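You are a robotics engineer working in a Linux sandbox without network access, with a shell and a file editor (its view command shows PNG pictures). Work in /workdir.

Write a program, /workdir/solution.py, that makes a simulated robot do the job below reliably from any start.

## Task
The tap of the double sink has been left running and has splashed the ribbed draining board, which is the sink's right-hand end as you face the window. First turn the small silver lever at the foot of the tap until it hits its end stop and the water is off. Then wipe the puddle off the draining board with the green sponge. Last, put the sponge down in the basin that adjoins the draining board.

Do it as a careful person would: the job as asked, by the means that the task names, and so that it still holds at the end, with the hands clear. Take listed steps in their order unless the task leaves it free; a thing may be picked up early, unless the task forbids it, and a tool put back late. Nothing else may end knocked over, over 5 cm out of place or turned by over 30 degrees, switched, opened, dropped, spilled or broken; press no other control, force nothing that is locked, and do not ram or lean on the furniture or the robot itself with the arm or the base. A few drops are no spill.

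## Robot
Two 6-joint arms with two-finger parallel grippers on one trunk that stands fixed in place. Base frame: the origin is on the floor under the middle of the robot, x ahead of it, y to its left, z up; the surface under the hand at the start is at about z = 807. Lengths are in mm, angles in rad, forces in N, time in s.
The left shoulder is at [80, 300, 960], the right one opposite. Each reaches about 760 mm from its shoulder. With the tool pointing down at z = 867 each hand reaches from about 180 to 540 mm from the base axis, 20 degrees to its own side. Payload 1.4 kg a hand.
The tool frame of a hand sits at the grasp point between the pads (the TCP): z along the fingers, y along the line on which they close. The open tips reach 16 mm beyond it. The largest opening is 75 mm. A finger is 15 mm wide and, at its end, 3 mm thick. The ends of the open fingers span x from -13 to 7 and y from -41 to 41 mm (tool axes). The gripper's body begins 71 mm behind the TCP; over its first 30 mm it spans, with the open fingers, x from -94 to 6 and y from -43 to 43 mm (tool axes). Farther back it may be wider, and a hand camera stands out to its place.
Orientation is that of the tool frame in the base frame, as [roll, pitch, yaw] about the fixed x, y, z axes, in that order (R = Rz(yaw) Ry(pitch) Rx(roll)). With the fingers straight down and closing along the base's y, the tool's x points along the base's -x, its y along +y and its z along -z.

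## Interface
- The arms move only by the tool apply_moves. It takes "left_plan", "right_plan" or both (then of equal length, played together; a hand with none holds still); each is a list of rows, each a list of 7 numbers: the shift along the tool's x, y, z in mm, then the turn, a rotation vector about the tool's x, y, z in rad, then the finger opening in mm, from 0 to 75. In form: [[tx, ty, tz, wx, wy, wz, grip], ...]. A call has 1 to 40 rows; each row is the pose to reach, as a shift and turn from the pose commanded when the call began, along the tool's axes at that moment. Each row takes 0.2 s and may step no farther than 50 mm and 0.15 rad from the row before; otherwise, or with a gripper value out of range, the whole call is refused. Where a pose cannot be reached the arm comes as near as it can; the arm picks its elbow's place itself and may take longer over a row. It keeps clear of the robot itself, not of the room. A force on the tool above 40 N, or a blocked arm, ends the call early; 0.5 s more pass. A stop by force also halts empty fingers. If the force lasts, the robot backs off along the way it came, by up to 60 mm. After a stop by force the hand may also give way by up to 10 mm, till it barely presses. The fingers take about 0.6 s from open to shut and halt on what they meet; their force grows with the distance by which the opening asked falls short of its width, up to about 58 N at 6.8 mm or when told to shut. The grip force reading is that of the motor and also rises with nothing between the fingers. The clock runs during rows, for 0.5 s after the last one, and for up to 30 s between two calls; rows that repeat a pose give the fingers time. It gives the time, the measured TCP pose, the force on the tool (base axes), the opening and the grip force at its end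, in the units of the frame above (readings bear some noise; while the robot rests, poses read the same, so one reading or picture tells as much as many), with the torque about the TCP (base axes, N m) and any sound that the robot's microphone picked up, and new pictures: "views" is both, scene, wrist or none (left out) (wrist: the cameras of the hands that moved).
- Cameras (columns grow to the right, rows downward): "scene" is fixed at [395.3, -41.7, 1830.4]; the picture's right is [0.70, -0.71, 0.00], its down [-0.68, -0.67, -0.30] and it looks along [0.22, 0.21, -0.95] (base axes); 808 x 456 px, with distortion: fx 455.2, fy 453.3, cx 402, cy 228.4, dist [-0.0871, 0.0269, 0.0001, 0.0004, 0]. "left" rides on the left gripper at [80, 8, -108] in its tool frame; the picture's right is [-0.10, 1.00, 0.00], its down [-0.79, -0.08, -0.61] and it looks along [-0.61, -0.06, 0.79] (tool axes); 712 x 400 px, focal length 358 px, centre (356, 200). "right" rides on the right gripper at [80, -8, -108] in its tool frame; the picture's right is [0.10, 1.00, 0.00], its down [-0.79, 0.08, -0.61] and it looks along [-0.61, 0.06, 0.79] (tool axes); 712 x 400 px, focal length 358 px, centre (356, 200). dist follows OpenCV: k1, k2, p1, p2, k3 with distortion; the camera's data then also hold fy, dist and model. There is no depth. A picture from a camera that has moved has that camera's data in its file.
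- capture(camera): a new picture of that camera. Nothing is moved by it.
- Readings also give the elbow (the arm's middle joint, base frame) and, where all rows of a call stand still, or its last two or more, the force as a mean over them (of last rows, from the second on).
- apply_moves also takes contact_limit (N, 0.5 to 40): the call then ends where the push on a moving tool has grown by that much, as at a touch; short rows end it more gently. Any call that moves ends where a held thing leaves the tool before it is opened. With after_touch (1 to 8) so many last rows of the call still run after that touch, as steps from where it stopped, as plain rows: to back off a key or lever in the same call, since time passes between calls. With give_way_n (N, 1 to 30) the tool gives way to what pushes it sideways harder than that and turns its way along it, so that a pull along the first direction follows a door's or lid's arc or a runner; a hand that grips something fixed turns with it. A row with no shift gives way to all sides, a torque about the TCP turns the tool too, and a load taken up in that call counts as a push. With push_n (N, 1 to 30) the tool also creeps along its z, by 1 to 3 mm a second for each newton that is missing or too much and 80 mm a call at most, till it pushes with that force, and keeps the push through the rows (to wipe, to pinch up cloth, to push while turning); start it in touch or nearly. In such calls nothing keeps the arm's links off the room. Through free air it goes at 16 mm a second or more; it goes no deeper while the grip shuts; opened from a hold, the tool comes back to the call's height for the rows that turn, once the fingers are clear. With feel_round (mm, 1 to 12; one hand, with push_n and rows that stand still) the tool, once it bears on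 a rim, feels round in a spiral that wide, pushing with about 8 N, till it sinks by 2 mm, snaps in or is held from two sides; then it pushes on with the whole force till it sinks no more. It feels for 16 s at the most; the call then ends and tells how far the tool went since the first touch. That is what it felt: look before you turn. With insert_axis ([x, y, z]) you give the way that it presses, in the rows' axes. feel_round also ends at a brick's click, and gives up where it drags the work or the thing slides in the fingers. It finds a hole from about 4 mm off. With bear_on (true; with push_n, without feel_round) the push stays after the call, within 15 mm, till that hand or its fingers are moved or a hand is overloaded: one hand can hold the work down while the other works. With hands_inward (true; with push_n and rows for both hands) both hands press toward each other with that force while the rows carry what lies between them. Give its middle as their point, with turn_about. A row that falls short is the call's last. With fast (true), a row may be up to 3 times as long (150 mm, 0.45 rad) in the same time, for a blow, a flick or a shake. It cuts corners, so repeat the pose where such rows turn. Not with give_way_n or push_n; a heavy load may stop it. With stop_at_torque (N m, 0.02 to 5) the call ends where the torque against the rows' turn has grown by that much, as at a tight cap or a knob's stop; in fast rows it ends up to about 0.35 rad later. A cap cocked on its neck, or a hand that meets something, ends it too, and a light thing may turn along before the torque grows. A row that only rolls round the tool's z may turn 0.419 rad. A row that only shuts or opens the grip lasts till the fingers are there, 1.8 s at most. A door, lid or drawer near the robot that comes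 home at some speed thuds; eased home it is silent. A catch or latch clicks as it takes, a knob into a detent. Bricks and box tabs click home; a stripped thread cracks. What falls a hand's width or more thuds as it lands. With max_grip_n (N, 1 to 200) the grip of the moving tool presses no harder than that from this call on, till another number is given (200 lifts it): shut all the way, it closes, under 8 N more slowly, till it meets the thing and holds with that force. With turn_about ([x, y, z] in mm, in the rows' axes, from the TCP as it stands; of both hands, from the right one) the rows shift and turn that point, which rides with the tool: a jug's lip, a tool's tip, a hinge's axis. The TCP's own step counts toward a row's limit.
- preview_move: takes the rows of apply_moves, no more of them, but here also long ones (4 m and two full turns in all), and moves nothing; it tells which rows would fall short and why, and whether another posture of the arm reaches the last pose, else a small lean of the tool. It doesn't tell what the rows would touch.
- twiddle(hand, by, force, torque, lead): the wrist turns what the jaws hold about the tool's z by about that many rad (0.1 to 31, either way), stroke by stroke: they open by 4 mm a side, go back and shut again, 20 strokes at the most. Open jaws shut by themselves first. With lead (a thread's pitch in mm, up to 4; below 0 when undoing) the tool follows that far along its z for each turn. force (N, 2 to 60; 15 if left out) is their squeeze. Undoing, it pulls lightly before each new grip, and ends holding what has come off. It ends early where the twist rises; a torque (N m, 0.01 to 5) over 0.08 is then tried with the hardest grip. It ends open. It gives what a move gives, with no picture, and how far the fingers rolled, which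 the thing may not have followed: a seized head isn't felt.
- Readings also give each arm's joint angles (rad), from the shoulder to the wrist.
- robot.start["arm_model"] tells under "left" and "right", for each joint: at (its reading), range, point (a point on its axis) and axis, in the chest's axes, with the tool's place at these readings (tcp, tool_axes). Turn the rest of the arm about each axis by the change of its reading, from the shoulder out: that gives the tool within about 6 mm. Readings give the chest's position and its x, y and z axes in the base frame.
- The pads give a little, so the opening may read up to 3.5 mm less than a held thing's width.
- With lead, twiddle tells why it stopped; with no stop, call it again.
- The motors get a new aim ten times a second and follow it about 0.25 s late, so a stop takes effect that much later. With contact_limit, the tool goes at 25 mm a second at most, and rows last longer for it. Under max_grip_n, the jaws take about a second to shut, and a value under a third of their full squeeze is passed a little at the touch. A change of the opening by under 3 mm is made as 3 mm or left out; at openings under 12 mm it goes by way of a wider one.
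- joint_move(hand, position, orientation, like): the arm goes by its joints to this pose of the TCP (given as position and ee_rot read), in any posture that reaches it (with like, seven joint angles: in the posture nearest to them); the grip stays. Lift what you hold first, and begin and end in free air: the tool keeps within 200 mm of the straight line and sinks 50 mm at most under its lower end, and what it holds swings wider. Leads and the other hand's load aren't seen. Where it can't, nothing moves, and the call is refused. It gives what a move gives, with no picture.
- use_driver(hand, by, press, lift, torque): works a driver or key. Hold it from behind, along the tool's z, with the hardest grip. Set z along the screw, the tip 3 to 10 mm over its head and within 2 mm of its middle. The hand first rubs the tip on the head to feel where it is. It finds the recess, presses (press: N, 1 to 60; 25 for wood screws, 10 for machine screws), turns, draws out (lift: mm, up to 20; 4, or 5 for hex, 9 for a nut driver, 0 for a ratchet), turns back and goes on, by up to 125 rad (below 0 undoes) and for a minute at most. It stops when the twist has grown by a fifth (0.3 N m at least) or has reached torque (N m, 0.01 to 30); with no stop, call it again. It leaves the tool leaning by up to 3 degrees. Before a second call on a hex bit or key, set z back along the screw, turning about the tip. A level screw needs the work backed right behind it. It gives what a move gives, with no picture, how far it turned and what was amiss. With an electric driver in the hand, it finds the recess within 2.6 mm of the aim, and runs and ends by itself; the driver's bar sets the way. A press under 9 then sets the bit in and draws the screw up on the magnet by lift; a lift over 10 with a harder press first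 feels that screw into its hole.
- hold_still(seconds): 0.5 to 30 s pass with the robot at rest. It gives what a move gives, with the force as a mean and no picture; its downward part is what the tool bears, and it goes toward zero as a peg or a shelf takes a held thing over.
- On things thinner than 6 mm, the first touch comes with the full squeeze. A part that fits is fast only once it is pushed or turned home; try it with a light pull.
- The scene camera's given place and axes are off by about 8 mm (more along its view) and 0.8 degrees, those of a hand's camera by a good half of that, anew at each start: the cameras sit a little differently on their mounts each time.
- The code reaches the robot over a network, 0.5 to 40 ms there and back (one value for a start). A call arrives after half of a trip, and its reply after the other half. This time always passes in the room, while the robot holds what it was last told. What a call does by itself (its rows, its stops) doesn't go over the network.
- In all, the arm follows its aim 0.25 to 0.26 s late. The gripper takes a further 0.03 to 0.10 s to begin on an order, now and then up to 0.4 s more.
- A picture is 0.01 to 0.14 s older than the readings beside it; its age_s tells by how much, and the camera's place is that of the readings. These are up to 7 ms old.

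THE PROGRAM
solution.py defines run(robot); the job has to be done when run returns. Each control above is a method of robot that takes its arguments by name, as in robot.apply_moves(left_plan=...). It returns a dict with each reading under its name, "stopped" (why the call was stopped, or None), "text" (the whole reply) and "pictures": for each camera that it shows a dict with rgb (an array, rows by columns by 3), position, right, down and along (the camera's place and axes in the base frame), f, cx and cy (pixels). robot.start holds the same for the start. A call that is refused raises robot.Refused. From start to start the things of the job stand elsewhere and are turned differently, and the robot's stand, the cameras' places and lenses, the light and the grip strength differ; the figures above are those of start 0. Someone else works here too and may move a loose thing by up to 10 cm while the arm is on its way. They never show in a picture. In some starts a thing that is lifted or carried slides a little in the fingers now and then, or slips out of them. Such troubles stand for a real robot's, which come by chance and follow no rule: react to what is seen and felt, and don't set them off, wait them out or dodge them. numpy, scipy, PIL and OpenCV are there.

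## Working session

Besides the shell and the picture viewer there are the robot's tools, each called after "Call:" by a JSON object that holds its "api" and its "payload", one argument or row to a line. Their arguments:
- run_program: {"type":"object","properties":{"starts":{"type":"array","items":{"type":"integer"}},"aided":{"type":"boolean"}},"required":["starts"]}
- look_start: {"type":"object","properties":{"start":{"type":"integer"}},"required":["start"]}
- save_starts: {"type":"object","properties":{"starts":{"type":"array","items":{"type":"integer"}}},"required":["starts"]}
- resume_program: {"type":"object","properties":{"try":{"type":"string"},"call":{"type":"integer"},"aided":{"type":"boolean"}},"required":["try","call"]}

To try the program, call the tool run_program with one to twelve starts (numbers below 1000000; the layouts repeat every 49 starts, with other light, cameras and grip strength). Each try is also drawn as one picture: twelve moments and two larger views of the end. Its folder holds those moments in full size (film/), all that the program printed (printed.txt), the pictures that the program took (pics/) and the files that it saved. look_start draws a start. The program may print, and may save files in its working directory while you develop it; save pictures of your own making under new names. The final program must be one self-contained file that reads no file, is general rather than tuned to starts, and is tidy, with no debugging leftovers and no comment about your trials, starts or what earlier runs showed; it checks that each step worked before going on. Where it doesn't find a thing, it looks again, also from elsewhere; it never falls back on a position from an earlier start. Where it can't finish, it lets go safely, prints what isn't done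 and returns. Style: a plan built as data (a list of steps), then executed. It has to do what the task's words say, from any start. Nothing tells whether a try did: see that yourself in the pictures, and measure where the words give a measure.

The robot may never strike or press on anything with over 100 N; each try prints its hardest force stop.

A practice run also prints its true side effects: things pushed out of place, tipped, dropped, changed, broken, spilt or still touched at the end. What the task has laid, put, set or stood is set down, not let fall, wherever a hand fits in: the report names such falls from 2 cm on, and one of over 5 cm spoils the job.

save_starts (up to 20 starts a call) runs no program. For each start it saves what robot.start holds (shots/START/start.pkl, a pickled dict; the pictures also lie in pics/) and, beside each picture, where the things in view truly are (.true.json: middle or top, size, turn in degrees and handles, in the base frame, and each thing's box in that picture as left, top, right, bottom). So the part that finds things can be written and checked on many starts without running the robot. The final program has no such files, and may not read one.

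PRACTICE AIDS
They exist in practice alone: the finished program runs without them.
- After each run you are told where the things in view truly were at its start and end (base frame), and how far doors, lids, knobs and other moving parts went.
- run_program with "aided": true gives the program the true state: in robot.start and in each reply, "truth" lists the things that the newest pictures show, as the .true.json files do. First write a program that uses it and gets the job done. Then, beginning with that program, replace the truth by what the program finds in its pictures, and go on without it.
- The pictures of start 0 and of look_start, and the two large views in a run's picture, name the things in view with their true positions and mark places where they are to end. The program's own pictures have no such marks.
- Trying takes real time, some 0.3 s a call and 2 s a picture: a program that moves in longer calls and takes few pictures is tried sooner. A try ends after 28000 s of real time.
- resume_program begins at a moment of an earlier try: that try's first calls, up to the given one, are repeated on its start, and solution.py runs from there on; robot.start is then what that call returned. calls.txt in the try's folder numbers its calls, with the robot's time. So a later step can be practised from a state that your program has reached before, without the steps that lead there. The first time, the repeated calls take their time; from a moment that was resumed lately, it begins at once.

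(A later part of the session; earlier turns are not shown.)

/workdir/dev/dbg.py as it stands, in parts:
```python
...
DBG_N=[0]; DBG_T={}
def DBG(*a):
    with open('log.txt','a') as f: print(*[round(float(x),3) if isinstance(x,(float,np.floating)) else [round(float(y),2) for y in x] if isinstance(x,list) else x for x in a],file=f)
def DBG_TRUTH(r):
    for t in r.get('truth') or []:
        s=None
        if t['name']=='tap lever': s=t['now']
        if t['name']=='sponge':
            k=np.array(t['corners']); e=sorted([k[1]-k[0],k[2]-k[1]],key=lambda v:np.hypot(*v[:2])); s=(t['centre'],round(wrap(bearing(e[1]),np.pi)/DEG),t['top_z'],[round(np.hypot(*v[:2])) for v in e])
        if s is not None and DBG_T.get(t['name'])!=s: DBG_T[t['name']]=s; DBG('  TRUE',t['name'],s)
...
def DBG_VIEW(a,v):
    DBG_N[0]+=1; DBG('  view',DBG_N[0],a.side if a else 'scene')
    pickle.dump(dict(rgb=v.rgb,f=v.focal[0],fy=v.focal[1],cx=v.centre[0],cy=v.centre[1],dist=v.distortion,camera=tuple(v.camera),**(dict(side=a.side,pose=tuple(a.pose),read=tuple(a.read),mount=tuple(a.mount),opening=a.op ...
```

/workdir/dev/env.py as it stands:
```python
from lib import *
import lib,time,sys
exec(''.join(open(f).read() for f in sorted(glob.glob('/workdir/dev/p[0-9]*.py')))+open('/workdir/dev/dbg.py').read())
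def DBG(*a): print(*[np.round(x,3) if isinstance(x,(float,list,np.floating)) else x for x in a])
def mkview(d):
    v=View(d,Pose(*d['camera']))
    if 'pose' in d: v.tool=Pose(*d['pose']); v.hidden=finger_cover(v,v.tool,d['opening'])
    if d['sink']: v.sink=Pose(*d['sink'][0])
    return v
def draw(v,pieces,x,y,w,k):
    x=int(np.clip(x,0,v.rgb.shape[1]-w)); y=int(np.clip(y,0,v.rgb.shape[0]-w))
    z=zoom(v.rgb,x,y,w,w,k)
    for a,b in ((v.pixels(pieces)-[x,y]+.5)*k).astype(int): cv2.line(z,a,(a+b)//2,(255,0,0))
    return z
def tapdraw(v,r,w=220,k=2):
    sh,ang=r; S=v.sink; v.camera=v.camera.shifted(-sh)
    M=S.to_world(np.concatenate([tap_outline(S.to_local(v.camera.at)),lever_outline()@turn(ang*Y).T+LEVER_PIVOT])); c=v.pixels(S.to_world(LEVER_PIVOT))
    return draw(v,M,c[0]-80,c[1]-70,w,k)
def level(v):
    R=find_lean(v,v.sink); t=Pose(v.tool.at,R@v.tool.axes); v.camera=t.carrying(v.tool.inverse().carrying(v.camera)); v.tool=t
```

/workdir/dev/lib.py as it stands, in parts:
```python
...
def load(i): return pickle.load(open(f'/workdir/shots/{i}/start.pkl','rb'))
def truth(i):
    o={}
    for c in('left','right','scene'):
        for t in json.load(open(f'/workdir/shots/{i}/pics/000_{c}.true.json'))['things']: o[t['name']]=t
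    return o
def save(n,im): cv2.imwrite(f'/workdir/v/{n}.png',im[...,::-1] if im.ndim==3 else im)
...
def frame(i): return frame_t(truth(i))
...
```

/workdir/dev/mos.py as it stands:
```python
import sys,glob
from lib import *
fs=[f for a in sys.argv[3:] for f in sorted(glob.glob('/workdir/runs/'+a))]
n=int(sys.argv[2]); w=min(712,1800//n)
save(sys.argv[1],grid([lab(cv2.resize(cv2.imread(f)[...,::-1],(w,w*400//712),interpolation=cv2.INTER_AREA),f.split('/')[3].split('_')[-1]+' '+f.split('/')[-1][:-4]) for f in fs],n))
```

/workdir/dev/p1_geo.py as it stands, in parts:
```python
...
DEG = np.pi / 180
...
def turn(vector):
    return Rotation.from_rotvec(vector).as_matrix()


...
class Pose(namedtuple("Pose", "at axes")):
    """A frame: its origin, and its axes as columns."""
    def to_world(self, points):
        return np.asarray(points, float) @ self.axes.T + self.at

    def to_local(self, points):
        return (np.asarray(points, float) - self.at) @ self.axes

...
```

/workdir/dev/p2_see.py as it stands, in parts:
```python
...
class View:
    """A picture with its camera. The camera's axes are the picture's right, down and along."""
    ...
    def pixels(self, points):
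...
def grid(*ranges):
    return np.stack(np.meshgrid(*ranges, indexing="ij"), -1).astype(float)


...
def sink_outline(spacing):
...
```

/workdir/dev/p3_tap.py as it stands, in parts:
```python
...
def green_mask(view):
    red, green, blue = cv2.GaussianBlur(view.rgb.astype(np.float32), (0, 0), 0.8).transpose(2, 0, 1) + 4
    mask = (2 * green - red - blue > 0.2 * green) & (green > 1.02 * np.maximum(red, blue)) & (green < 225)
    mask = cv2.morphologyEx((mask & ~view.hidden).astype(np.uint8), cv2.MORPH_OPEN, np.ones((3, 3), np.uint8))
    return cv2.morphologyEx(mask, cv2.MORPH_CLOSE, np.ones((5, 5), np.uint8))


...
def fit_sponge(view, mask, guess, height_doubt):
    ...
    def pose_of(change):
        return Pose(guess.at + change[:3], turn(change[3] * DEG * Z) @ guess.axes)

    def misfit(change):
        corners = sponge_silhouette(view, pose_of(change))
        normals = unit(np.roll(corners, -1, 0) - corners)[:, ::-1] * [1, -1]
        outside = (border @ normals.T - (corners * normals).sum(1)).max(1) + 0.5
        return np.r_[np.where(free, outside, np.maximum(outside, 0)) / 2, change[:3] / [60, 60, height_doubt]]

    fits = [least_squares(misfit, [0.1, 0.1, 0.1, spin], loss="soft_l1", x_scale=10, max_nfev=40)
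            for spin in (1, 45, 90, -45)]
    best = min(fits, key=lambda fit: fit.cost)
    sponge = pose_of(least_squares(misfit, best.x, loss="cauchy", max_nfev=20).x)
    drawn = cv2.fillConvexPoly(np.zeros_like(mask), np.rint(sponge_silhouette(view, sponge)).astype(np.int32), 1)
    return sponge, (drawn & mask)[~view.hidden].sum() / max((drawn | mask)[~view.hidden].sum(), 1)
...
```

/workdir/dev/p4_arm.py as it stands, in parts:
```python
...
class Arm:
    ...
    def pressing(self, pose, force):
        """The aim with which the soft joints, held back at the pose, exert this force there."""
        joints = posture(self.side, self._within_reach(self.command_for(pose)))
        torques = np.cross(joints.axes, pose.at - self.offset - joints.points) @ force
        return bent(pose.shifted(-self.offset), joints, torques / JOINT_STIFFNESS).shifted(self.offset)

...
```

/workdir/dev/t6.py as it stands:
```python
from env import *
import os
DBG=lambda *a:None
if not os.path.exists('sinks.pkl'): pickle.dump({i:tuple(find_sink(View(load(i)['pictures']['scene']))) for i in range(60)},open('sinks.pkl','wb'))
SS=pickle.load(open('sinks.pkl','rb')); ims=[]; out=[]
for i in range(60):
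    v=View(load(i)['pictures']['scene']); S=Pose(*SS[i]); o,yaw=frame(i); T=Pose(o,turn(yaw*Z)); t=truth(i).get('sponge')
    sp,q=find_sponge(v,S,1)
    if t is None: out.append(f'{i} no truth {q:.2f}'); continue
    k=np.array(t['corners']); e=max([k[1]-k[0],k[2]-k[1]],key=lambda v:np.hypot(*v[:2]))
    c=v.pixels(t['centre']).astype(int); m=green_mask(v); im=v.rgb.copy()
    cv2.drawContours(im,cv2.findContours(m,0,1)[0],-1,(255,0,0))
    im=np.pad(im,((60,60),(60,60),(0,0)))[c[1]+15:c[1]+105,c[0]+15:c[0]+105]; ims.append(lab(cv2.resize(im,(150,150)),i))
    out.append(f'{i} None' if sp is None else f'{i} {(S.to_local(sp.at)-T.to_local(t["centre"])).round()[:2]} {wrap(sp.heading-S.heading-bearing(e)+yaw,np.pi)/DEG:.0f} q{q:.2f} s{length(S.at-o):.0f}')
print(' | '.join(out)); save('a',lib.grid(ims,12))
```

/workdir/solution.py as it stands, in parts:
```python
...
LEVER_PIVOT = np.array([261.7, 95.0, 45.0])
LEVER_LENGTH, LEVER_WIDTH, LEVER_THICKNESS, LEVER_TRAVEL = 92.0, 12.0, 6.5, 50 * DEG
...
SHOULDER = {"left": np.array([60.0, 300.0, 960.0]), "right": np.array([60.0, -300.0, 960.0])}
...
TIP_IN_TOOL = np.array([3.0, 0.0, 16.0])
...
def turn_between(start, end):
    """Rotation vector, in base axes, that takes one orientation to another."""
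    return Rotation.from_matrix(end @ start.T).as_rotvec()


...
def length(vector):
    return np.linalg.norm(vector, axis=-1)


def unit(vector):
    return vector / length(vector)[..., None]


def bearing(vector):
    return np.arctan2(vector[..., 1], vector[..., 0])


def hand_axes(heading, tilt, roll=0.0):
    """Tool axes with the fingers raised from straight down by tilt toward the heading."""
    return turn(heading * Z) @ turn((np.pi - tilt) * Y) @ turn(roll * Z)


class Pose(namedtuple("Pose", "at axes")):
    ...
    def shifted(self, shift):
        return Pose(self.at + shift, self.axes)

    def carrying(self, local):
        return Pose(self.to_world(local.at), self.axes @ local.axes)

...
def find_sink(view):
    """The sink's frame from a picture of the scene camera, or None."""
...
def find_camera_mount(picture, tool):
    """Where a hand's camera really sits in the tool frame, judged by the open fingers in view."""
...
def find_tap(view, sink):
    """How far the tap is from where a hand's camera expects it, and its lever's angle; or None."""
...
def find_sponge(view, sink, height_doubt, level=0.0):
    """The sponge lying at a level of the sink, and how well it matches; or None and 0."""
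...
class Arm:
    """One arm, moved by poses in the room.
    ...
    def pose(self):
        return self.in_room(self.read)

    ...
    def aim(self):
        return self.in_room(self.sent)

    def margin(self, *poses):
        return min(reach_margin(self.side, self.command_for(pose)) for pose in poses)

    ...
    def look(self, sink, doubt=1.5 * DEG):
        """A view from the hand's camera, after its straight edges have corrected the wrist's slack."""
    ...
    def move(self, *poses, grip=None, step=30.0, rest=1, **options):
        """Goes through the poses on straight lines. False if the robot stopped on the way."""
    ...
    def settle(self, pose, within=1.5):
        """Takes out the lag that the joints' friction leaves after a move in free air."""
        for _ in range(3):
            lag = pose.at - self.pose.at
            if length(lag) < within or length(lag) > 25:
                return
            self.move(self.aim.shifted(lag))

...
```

View /workdir/v/a.png

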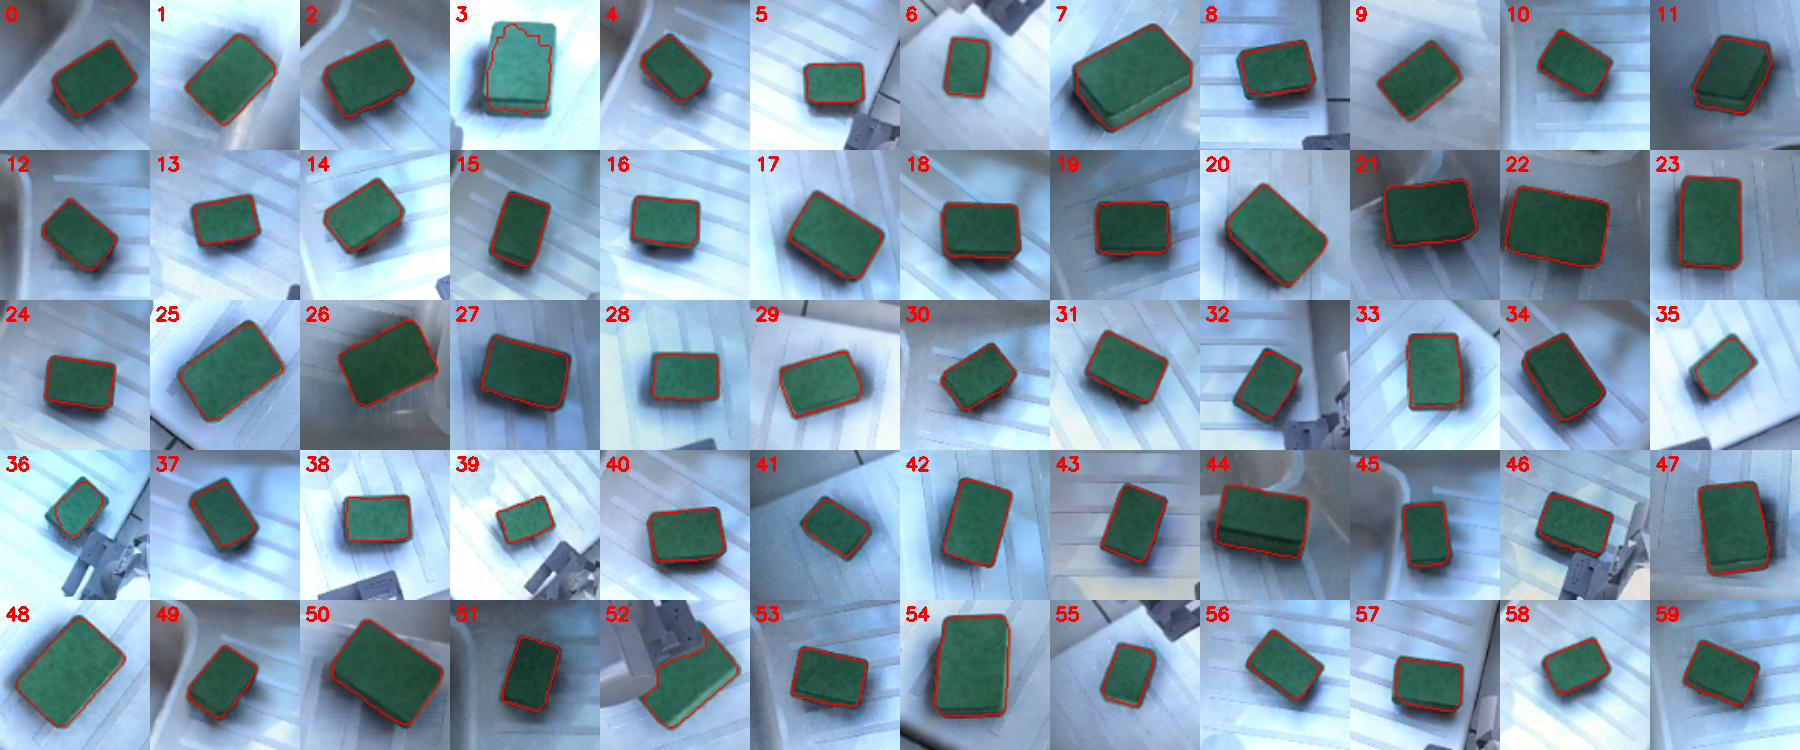

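```bash
cd /workdir/dev && cat > t7.py <<'E'
from env import *
SS=pickle.load(open('sinks.pkl','rb')); ims=[]
for i in (3,44):
    v=View(load(i)['pictures']['scene']); S=Pose(*SS[i]); im=v.rgb.copy(); o,yaw=frame(i); print(o,yaw/DEG,S.at,S.heading/DEG,v.camera.at)
    cv2.drawContours(im,cv2.findContours(green_mask(v),0,1)[0],-1,(255,0,0))
    for a,b in v.pixels(S.to_world(sink_outline(35))).round().astype(int): cv2.line(im,a,(a+b)//2,(255,0,255))
    r,g,b=cv2.GaussianBlur(v.rgb.astype(np.float32),(0,0),.8).transpose(2,0,1)+4
    e=np.clip((2*g-r-b)/g*400+40,0,255).astype(np.uint8); ims+=[im,np.dstack([e]*3)]
save('a',lib.grid(ims,2))
E
python t7.py
```

```text
[578. 304. 850.] -3.7056060683490957 [568.6 305.1 852.1] -3.436905585558342 [ 763.9 -565.7 1597.5]
[566. 380. 843.] 6.777111852799153 [546.1 378.3 850.4] 7.631472058036345 [ 554.9 -519.2 1654.9]
```

View /workdir/v/a.png

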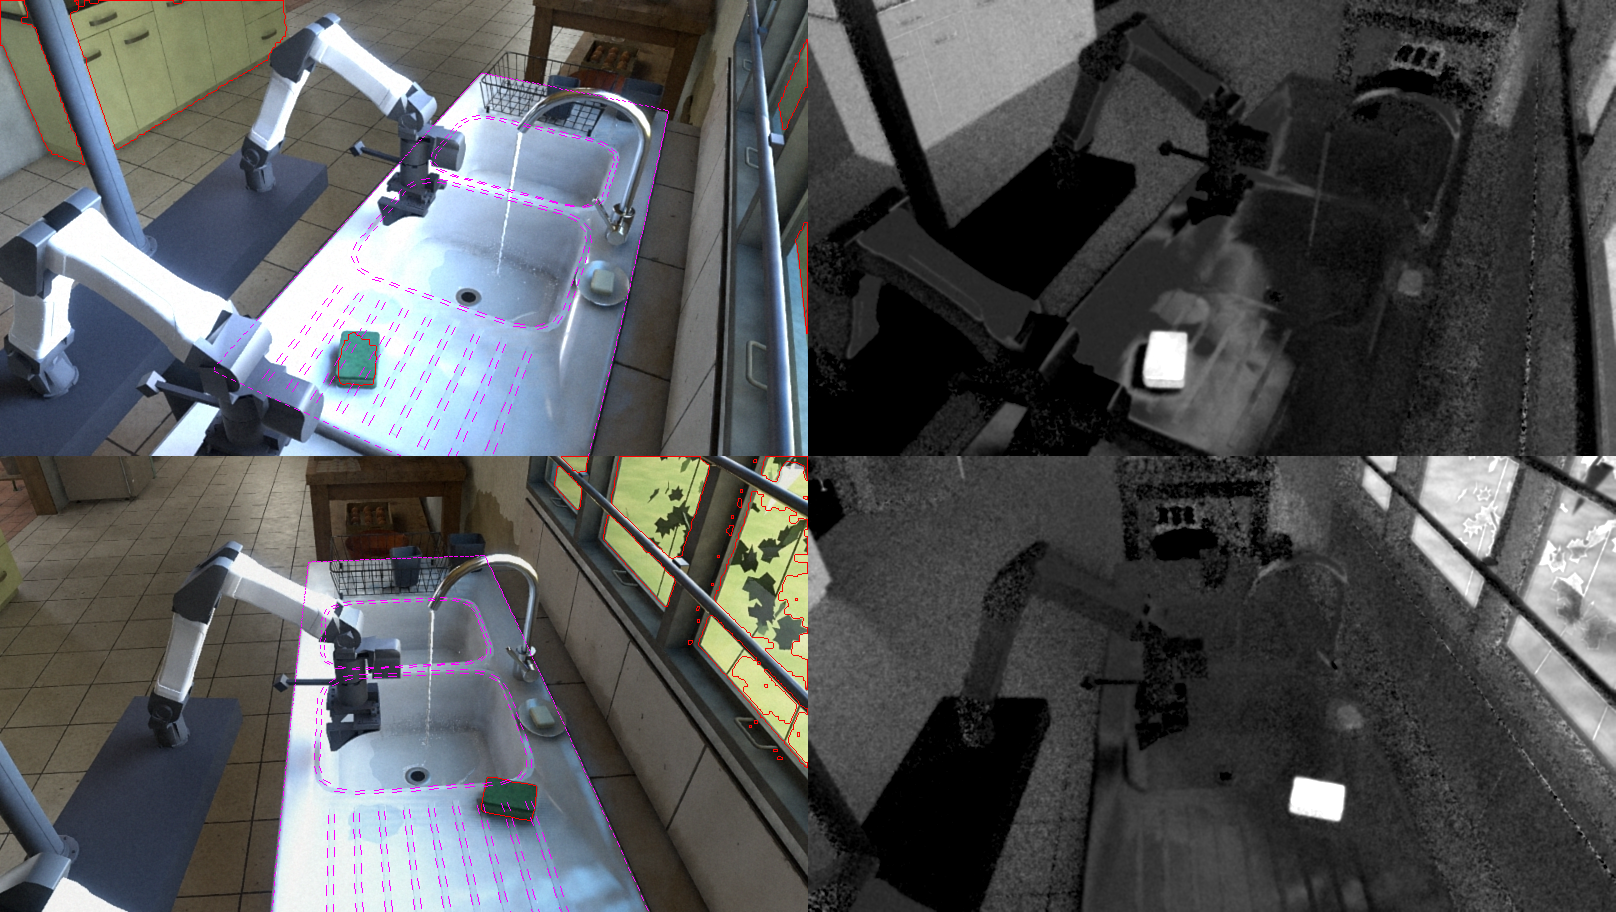

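```bash
cd /workdir/dev && python - <<'E'
s=open('p3_tap.py').read()
s=s.replace("""    mask = (2 * green - red - blue > 0.2 * green) & (green > 1.02 * np.maximum(red, blue)) & (green < 225)
""","""    least = np.interp(green, [190, 240], [0.21, 0.35])  # glaring steel looks slightly green
    mask = (2 * green - red - blue > least * green) & (green > 1.1 * red)
""")
s=s.replace("""        return np.r_[np.where(free, outside, np.maximum(outside, 0)) / 2, change[:3] / [60, 60, height_doubt]]

    fits = [least_squares(misfit, [0.1, 0.1, 0.1, spin], loss="soft_l1", x_scale=10, max_nfev=40)
            for spin in (1, 45, 90, -45)]
    best = min(fits, key=lambda fit: fit.cost)
    sponge = pose_of(least_squares(misfit, best.x, loss="cauchy", max_nfev=20).x)
""","""        return np.r_[np.arcsinh(np.where(free, outside, np.maximum(outside, 0)) / 2),
                     change[:3] / [60, 60, height_doubt]]

    fits = [least_squares(misfit, [1, 1, 0, spin], x_scale=10, max_nfev=50) for spin in (5, 50, 95, -40)]
    sponge = pose_of(min(fits, key=lambda fit: fit.cost).x)
""")
open('p3_tap.py','w').write(s)
E
sed -i 's/^DBG=lambda.*/import env; env.DBG=lambda *a:None/' t6.py; time python t6.py; ls ../runs/007_start35/film; python mos.py a 3 '007_start35/film/*'
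```

```text
0 [0. 4.] -1 q0.92 s27 | 1 [-1. -1.] -0 q0.94 s22 | 2 [1. 0.] -1 q0.96 s13 | 3 [-0.  3.] -2 q0.98 s10 | 4 [-0. -1.] 1 q0.98 s15 | 5 [1. 2.] -0 q0.94 s19 | 6 [0. 1.] -0 q0.97 s26 | 7 [-1. -1.] -1 q0.96 s9 | 8 [-3.  1.] -1 q0.96 s17 | 9 [-3.  2.] -0 q0.96 s16 | 10 [-2. -0.] -1 q0.96 s20 | 11 [-2.  5.] -2 q0.96 s23 | 12 [1. 3.] -0 q0.93 s21 | 13 [-1.  1.] -1 q0.96 s18 | 14 [ 0. -1.] -0 q0.96 s24 | 15 [-0. -3.] 1 q0.95 s18 | 16 [-2. -1.] -0 q0.98 s18 | 17 [ 0. -3.] 0 q0.94 s13 | 18 [-0.  1.] -1 q0.94 s22 | 19 [-1.  3.] -0 q0.95 s16 | 20 [0. 0.] 0 q0.92 s19 | 21 [-1. -7.] -1 q0.93 s20 | 22 [-0. -3.] -1 q0.91 s22 | 23 [ -1. -10.] 0 q0.94 s26 | 24 [-0.  3.] -1 q0.93 s20 | 25 [-3.  1.] -1 q0.96 s21 | 26 [-1. -3.] 0 q0.91 s23 | 27 [-1.  3.] 0 q0.97 s24 | 28 [-1.  3.] -0 q0.94 s9 | 29 [-0. -1.] 0 q0.98 s14 | 30 [-1.  1.] -2 q0.95 s13 | 31 [-2.  1.] -0 q0.97 s26 | 32 [0. 0.] 0 q0.94 s26 | 33 [-1.  2.] 1 q0.94 s14 | 34 [-2. -1.] -1 q0.97 s17 | 35 [ 1. -2.] 0 q0.95 s23 | 36 [ 0. -0.] 2 q0.93 s33 | 37 [-2. -2.] 1 q0.95 s20 | 38 [0. 4.] -1 q0.96 s8 | 39 [ 1. -1.] 1 q0.96 s13 | 40 [1. 1.] -0 q0.96 s18 | 41 [-1. -1.] 2 q0.98 s19 | 42 [-1.  1.] -0 q0.93 s29 | 43 [-0.  1.] 1 q0.97 s15 | 44 [-0. -2.] -1 q0.93 s21 | 45 [-1.  0.] 1 q0.96 s18 | 46 [-1.  1.] 1 q0.96 s3 | 47 [-0. -0.] 2 q0.94 s11 | 48 [-0.  2.] 0 q0.92 s8 | 49 [-0.  0.] -0 q0.97 s14 | 50 [-1.  0.] -1 q0.95 s17 | 51 [-1.  4.] 1 q0.92 s13 | 52 [6. 2.] -7 q0.75 s12 | 53 [1. 1.] -0 q0.95 s10 | 54 [-2.  6.] -1 q0.94 s14 | 55 [ 1. -1.] -0 q0.98 s3 | 56 [-1.  3.] -0 q0.93 s35 | 57 [-2.  2.] -0 q0.96 s21 | 58 [-1. -1.] -1 q0.95 s16 | 59 [-1. -1.] -0 q0.97 s14
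00_0s.png
01_7s.png
02_19s.png
03_25s.png
04_31s.png
05_43s.png
06_46s.png
07_57s.png
08_63s.png
09_68s.png
10_78s.png
11_78s.png
real	0m5.996s
user	0m5.850s
sys	0m0.347s
```

View /workdir/v/a.png

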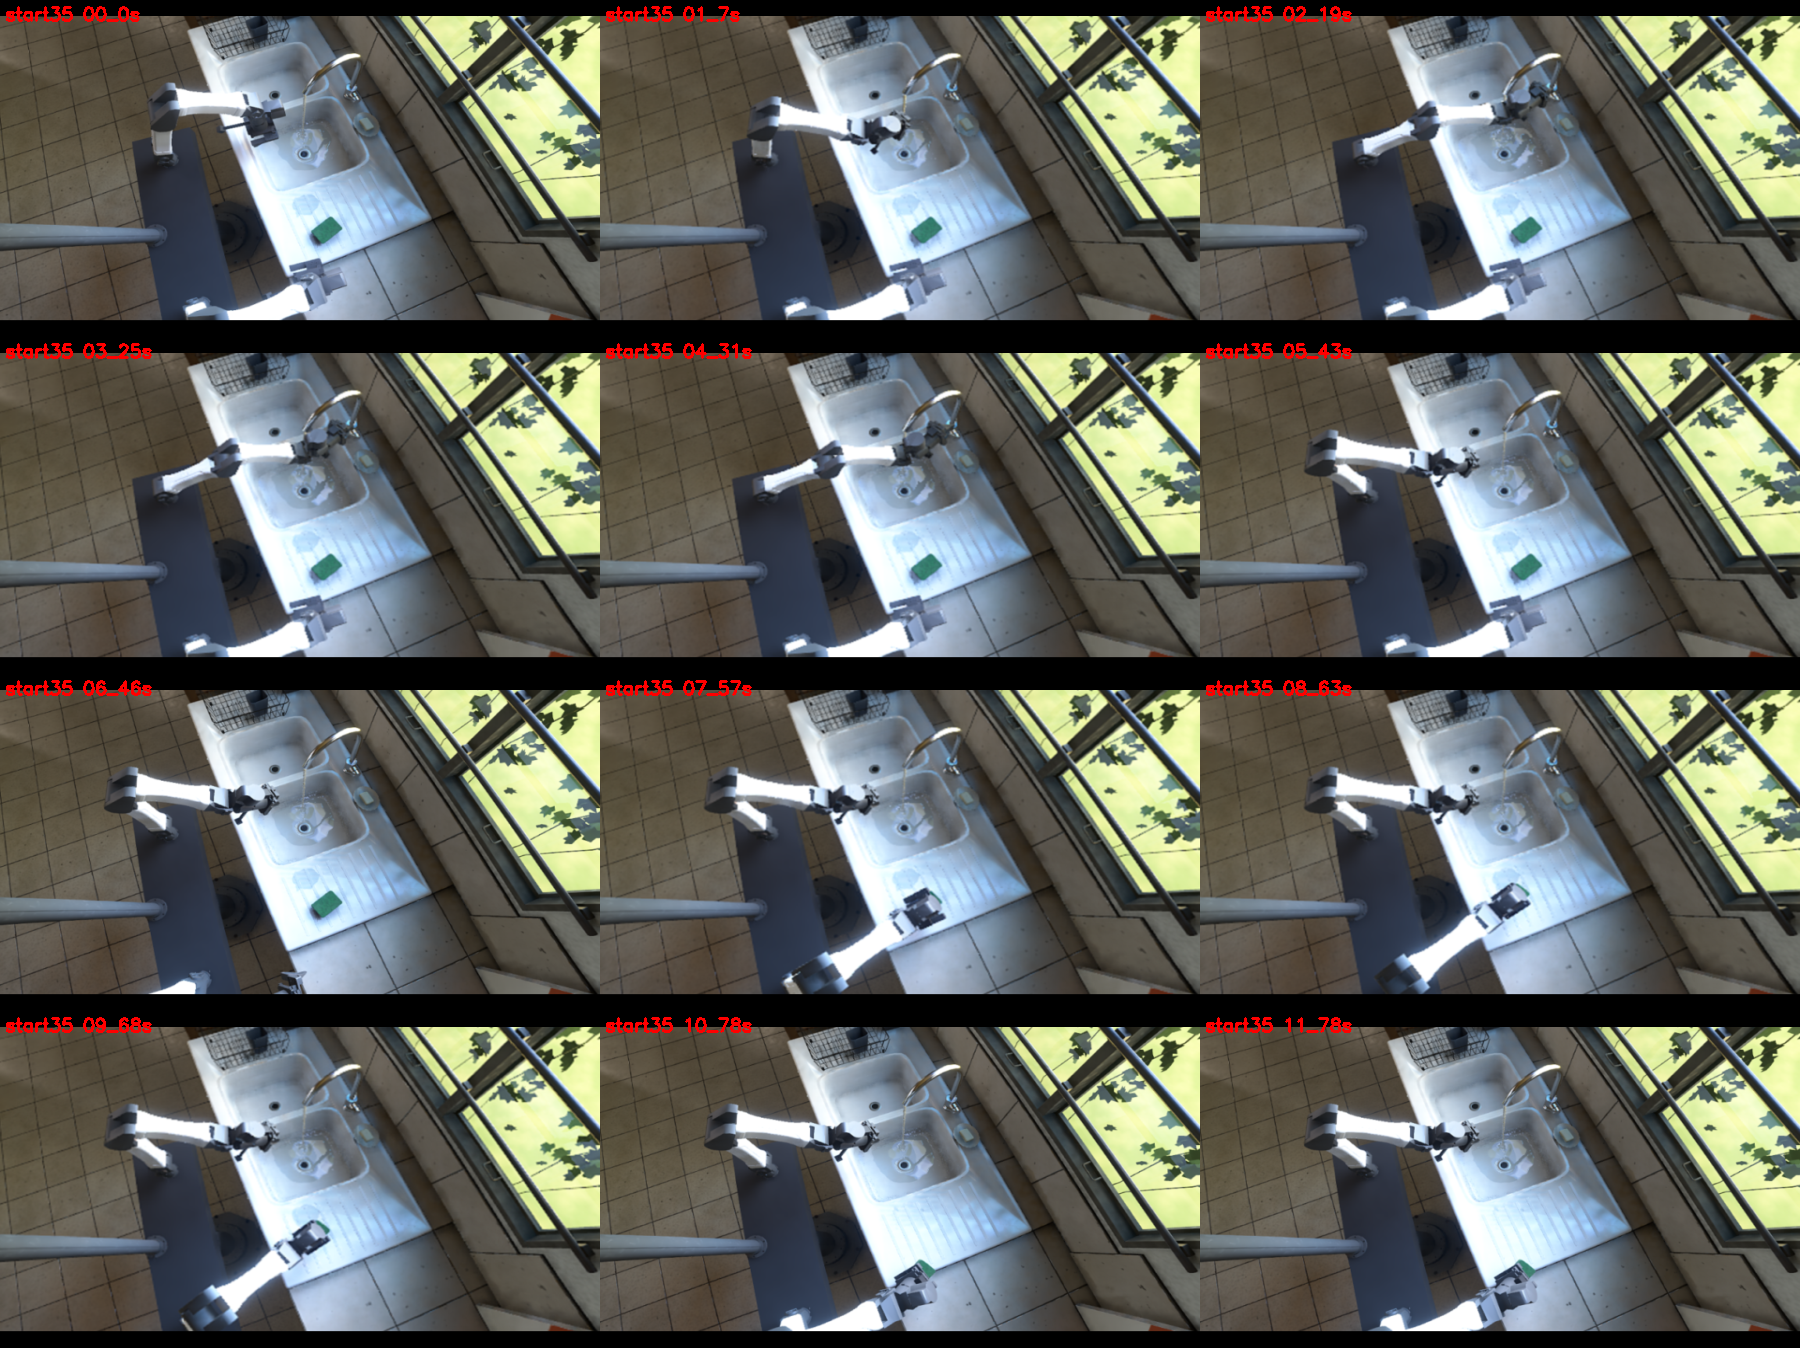

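Call:
{"api": "save_starts", "payload": {
  "starts": [60,61,62,63,64,65,66,67,68,69,70,71,72,73,74,75,76,77,78,79]
}}

```text
shots/60: start.pkl, pics/000_scene.true.json, pics/000_right.true.json, pics/000_left.true.json
shots/61: start.pkl, pics/000_scene.true.json, pics/000_right.true.json, pics/000_left.true.json
shots/62: start.pkl, pics/000_scene.true.json, pics/000_right.true.json, pics/000_left.true.json
shots/63: start.pkl, pics/000_scene.true.json, pics/000_right.true.json, pics/000_left.true.json
shots/64: start.pkl, pics/000_scene.true.json, pics/000_right.true.json, pics/000_left.true.json
shots/65: start.pkl, pics/000_scene.true.json, pics/000_right.true.json, pics/000_left.true.json
shots/66: start.pkl, pics/000_scene.true.json, pics/000_right.true.json, pics/000_left.true.json
shots/67: start.pkl, pics/000_scene.true.json, pics/000_right.true.json, pics/000_left.true.json
shots/68: start.pkl, pics/000_scene.true.json, pics/000_right.true.json, pics/000_left.true.json
shots/69: start.pkl, pics/000_scene.true.json, pics/000_right.true.json, pics/000_left.true.json
shots/70: start.pkl, pics/000_scene.true.json, pics/000_right.true.json, pics/000_left.true.json
shots/71: start.pkl, pics/000_scene.true.json, pics/000_right.true.json, pics/000_left.true.json
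shots/72: start.pkl, pics/000_scene.true.json, pics/000_right.true.json, pics/000_left.true.json
shots/73: start.pkl, pics/000_scene.true.json, pics/000_right.true.json, pics/000_left.true.json
shots/74: start.pkl, pics/000_scene.true.json, pics/000_right.true.json, pics/000_left.true.json
shots/75: start.pkl, pics/000_scene.true.json, pics/000_right.true.json, pics/000_left.true.json
shots/76: start.pkl, pics/000_scene.true.json, pics/000_right.true.json, pics/000_left.true.json
shots/77: start.pkl, pics/000_scene.true.json, pics/000_right.true.json, pics/000_left.true.json
shots/78: start.pkl, pics/000_scene.true.json, pics/000_right.true.json, pics/000_left.true.json
shots/79: start.pkl, pics/000_scene.true.json, pics/000_right.true.json, pics/000_left.true.json
```

```bash
cd /workdir/dev && cat > t8.py <<'E'
from env import *
for i in range(31):
    s=''
    for j in (i,i+49):
        o,yaw=frame(j); T=Pose(o,turn(yaw*Z)); t=truth(j)
        s+=f"{j}: {o} {yaw/DEG:.1f} piv {t['tap lever']['pivot'][0]:.0f} sp {T.to_local(t['sponge']['centre'])[:2].round() if 'sponge' in t else None}   "
    print(s)
E
python t8.py
```

```text
0: [546. 208. 837.] 2.0 piv 804 sp [  98. -246.]   49: [546. 208. 839.] 2.0 piv 804 sp [  98. -246.]   
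1: [499. 166. 834.] 6.8 piv 747 sp [  67. -224.]   50: [598. 178. 843.] 6.7 piv 847 sp [  67. -224.]   
2: [580. 107. 836.] -6.0 piv 850 sp [ 120. -263.]   51: [535. 162. 831.] -6.0 piv 805 sp [ 121. -264.]   
3: [578. 304. 850.] -3.7 piv 846 sp [ -63. -380.]   52: [566. 104. 832.] -3.6 piv 833 sp [ -64. -379.]   
4: [553. 188. 843.] 5.1 piv 805 sp [  74. -257.]   53: [553. 188. 835.] 5.1 piv 805 sp [  74. -257.]   
5: [560. 213. 833.] -3.0 piv 826 sp [  -2. -421.]   54: [560. 213. 849.] -3.0 piv 826 sp [  -2. -421.]   
6: [518. 102. 836.] -3.6 piv 785 sp [  57. -380.]   55: [518. 102. 834.] -3.6 piv 785 sp [  57. -380.]   
7: [570. 230. 847.] 2.2 piv 828 sp [  52. -323.]   56: [570. 230. 847.] 2.2 piv 828 sp [  52. -323.]   
8: [579. 183. 832.] -5.0 piv 849 sp [  58. -422.]   57: [579. 183. 841.] -5.0 piv 849 sp [  58. -422.]   
9: [573. 177. 844.] 6.2 piv 823 sp [  34. -329.]   58: [573. 177. 839.] 6.2 piv 823 sp [  34. -329.]   
10: [515. 184. 830.] 2.8 piv 772 sp [  91. -273.]   59: [515. 184. 836.] 2.8 piv 772 sp [  91. -273.]   
11: [578. 308. 841.] 0.6 piv 839 sp [ 166. -282.]   60: [482. 106. 835.] 0.9 piv 742 sp [ 164. -283.]   
12: [559. 182. 839.] 4.2 piv 813 sp [  84. -257.]   61: [559. 182. 849.] 4.2 piv 813 sp [  84. -257.]   
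13: [547. 201. 840.] -4.5 piv 816 sp [  33. -339.]   62: [547. 201. 841.] -4.5 piv 816 sp [  33. -339.]   
14: [547.  69. 834.] -3.6 piv 814 sp [ 101. -274.]   63: [556. 219. 840.] -3.7 piv 824 sp [ 102. -274.]   
15: [570. 121. 843.] 0.7 piv 830 sp [  72. -305.]   64: [570. 121. 844.] 0.7 piv 830 sp [  72. -305.]   
16: [552. 247. 839.] 5.0 piv 805 sp [  13. -327.]   65: [548. 297. 847.] 4.9 piv 800 sp [  13. -327.]   
17: [549. 212. 841.] 6.0 piv 799 sp [ 106. -334.]   66: [549. 212. 831.] 6.0 piv 799 sp [ 106. -334.]   
18: [555. 188. 835.] 3.2 piv 810 sp [ 135. -358.]   67: [555. 188. 838.] 3.2 piv 810 sp [ 135. -358.]   
19: [580. 223. 844.] 1.1 piv 840 sp [ 116. -292.]   68: [482. 121. 834.] 1.1 piv 742 sp [ 116. -292.]   
20: [578. 284. 848.] -4.7 piv 847 sp [  45. -318.]   69: [578. 284. 848.] -4.7 piv 847 sp [  45. -318.]   
21: [551. 182. 835.] 1.1 piv 811 sp [ 152. -218.]   70: [551. 182. 844.] 1.1 piv 811 sp [ 152. -218.]   
22: [508. 192. 832.] 5.3 piv 760 sp [ 141. -257.]   71: [508. 192. 832.] 5.3 piv 760 sp [ 141. -257.]   
23: [591. 151. 849.] -5.0 piv 861 sp [  75. -292.]   72: [537. 105. 830.] -4.8 piv 807 sp [  74. -291.]   
24: [562. 136. 844.] 1.1 piv 822 sp [  55. -317.]   73: [562. 136. 840.] 1.1 piv 822 sp [  55. -317.]   
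25: [559. 122. 846.] -2.0 piv 824 sp [  44. -410.]   74: [559. 122. 841.] -2.0 piv 824 sp [  44. -410.]   
26: [578. 148. 835.] 4.5 piv 831 sp [ 153. -228.]   75: [524. 194. 830.] 4.5 piv 777 sp [ 153. -228.]   
27: [571. 156. 847.] -1.1 piv 835 sp [ 108. -360.]   76: [571. 156. 847.] -1.1 piv 835 sp [ 108. -360.]   
28: [539. 218. 849.] -6.4 piv 810 sp [ -11. -374.]   77: [528. 118. 832.] -6.4 piv 799 sp [ -11. -373.]   
29: [580. 139. 839.] 3.1 piv 836 sp [ -14. -389.]   78: [530. 136. 831.] 3.1 piv 786 sp [ -14. -389.]   
30: [551.  83. 848.] 1.1 piv 811 sp [ 145. -289.]   79: [500. 132. 837.] 1.1 piv 760 sp [ 145. -289.]   
```

```bash
cd /workdir/dev && cat > x3.py <<'E'
def scene(robot):
    r=robot.capture(camera='scene'); DBG_TRUTH(r); v=View(r['pictures']['scene']); DBG_VIEW(None,v); return v
def run(robot):
    S=find_sink(View(robot.start['pictures']['scene'])); DBG_N.append(tuple(S))
    L=Arm(robot,'left'); R=Arm(robot,'right')
    for a in(L,R): a.mount=find_camera_mount(robot.start['pictures'][a.side],a.read)
    P=lambda x,y,z,h,t,r=0:S.carrying(Pose(np.array([x,y,z],float),hand_axes(h*DEG,t*DEG,r*DEG)))
    L.move(L.aim.shifted(40*Z),P(-70,-10,110,10,55),P(20,0,100,20,62),grip=50)
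    sh,ang=find_tap(L.look(S,4*DEG),S); L.offset-=sh
    L.move(P(130,55,105,20,70)); sh,ang=find_tap(L.look(S),S); L.offset-=sh
    RG=84; PINCH=np.array([-2,0,8.])
    def on(a,ax): return S.carrying(Pose(LEVER_PIVOT+turn(a*Y)@[-RG,0,0]-ax@PINCH,ax))
    for h,t in product((20,15,10,5,0,-5),(72,78,84,90,96)):
        ax=hand_axes(h*DEG,t*DEG)
        if L.margin(on(LEVER_TRAVEL,ax))>8: break
    DBG('h,t',h,t)
    top=on(LEVER_TRAVEL,ax); pre=top.shifted(-35*top.axes[:,2])
    L.move(pre,step=15,grip=40); L.settle(pre); find_tap(L.look(S),S)
    L.move(L.aim.shifted(top.at-L.pose.at),step=10); L.settle(top); L.look(S,0)
    L.move(grip=0,rest=5,max_grip_n=25); L.look(S,0)
    pivot=S.to_local(L.pose.to_world(PINCH))-turn(LEVER_TRAVEL*Y)@[-RG,0,0]; DBG('pivot err',pivot-LEVER_PIVOT)
    trim=S.axes@(pivot-LEVER_PIVOT)
    f=2; a=LEVER_TRAVEL; stall=0
    for k in range(30):
        b=max(a-6*DEG,0)
        L.move(L.pressing(on(b,ax).shifted(trim),S.axes@turn(b*Y)@[0,0,-f]),step=12,rest=0)
        d=pivot-S.to_local(L.pose.to_world(PINCH)); n=np.arctan2(-d[2],d[0])
        DBG('f',f,'a',n/DEG,'r',np.hypot(d[0],d[2]),d[1],turn_between(on(b,ax).axes,L.pose.axes)/DEG)
        if k%3==2: L.look(S,0)
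        if a-n<3*DEG:
            f+=1
            if n<8*DEG: stall+=1
        a=n
        if stall>=3 or f>18: break
    L.look(S,0)
    L.move(L.pose,step=20); L.move(grip=40,rest=2); L.move(L.aim.shifted(-45*L.aim.axes[:,2]))
    L.move(P(110,55,80,20,68)); find_tap(L.look(S),S); L.move(P(-100,50,110,10,55)); L.look(S)
    R.move(R.aim.shifted(40*Z),Pose(np.array([400,-380,980.]),hand_axes(0,60*DEG))); R.look(S,4*DEG); R.offset=L.offset.copy()
    sp,q=find_sponge(scene(robot),S,1); DBG('scene sponge',sp.at,sp.heading/DEG,q)
    A=min((L,R),key=lambda a:length(sp.at-SHOULDER[a.side])); out=unit((sp.at-SHOULDER[A.side])*[1,1,0])
    ax=hand_axes(bearing(out),66*DEG,(85 if A is L else -85)*DEG)
    T=Pose(sp.at+12*Z-ax@TIP_IN_TOOL,ax)
    while A.margin(T,T.shifted(30*Z))<6: T=T.shifted(-2*out)
    DBG('tip from centre',T.to_world(TIP_IN_TOOL)-sp.at)
    A.move(Pose(sp.at-90*out+70*Z,hand_axes(bearing(out),55*DEG)),grip=75)
    s2,q=find_sponge(A.look(S),S,15); DBG('hand sponge',s2.at,s2.heading/DEG,q); A.offset+=sp.at-s2.at
    A.move(T.shifted(40*Z-30*out))
    s2,q=find_sponge(A.look(S,3*DEG),S,15); DBG('hand sponge',s2.at,s2.heading/DEG,q); A.offset+=sp.at-s2.at
    A.move(T.shifted(30*Z),grip=0,max_grip_n=200,rest=3); A.move(T,step=8); A.look(S,0)
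    A.move(A.pressing(T,-2.5*Z),step=8); A.look(S,0)
    for d in (40,80,120):
        A.move(A.pressing(T.shifted(-d*out),-2.5*Z-1.5*out),step=8); A.look(S,0)
    A.move(A.pose.shifted(50*Z),step=12); scene(robot)
E
cat p[0-9]*.py dbg.py x3.py > ../solution.py
```

```text
(no output)
```

Call:
{"api": "run_program", "payload": {
  "starts": [11,23],
  "aided": true
}}

```text
start 11: the program ran to its end; ended at 69 s after 63 calls; force stops 0; side effects: sponge tipped; sponge was laid on the spill, not wiped over it; picture: runs/009_start11/film.png
truly, at the start (base frame, mm): tap lever middle [826.0, 407.0, 900.0], turned to 50.0 degrees (shut 0.0, open 50.0); sponge middle [747.0, 28.0, 857.0]; right sink top [578.0, 308.0, 676.0], turned -179.0 degrees; swivel spout middle [756.0, 441.0, 1091.0], turned to 0.0 degrees (shut -50.0, open 30.0); soap bar middle [840.0, 294.0, 853.0], turned -174.0 degrees; soap dish middle [840.0, 294.0, 849.0], turned -179.0 degrees
truly, at the end (base frame, mm): tap lever middle [819.0, 407.0, 886.0], turned to 0.0 degrees (shut 0.0, open 50.0); sponge middle [721.0, 45.0, 873.0]; right sink top [578.0, 308.0, 676.0], turned -179.0 degrees; soap bar middle [840.0, 294.0, 853.0], turned -174.0 degrees; soap dish middle [840.0, 294.0, 849.0], turned -179.0 degrees; swivel spout middle [756.0, 441.0, 1091.0], turned to -0.0 degrees (shut -50.0, open 30.0)
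truly, parts that move: tap lever turns from 0 (shut) to 50 (open) degrees: 50 at the start, -0 to 50 on the way, 0 at the end; swivel spout turns from -50 (shut) to 30 (open) degrees: 0 at the start, 0 to 0 on the way, -0 at the end

start 23: the program ran to its end; ended at 70 s after 63 calls; force stops 0; side effects: none; picture: runs/009_start23/film.png
truly, at the start (base frame, mm): tap lever middle [848.0, 225.0, 909.0], turned to 50.0 degrees (shut 0.0, open 50.0); sponge middle [640.0, -146.0, 866.0]; right sink top [591.0, 151.0, 684.0], turned 175.0 degrees; swivel spout middle [782.0, 266.0, 1100.0], turned to 0.0 degrees (shut -50.0, open 30.0)
truly, at the end (base frame, mm): tap lever middle [841.0, 225.0, 894.0], turned to -0.0 degrees (shut 0.0, open 50.0); sponge middle [521.0, -186.0, 866.0]; right sink top [591.0, 151.0, 684.0], turned 175.0 degrees; swivel spout middle [782.0, 266.0, 1100.0], turned to -0.0 degrees (shut -50.0, open 30.0); soap bar middle [851.0, 112.0, 862.0], turned -180.0 degrees; soap dish middle [851.0, 112.0, 857.0], turned 175.0 degrees
truly, parts that move: tap lever turns from 0 (shut) to 50 (open) degrees: 50 at the start, -0 to 50 on the way, -0 at the end; swivel spout turns from -50 (shut) to 30 (open) degrees: 0 at the start, 0 to 0 on the way, -0 at the end
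```

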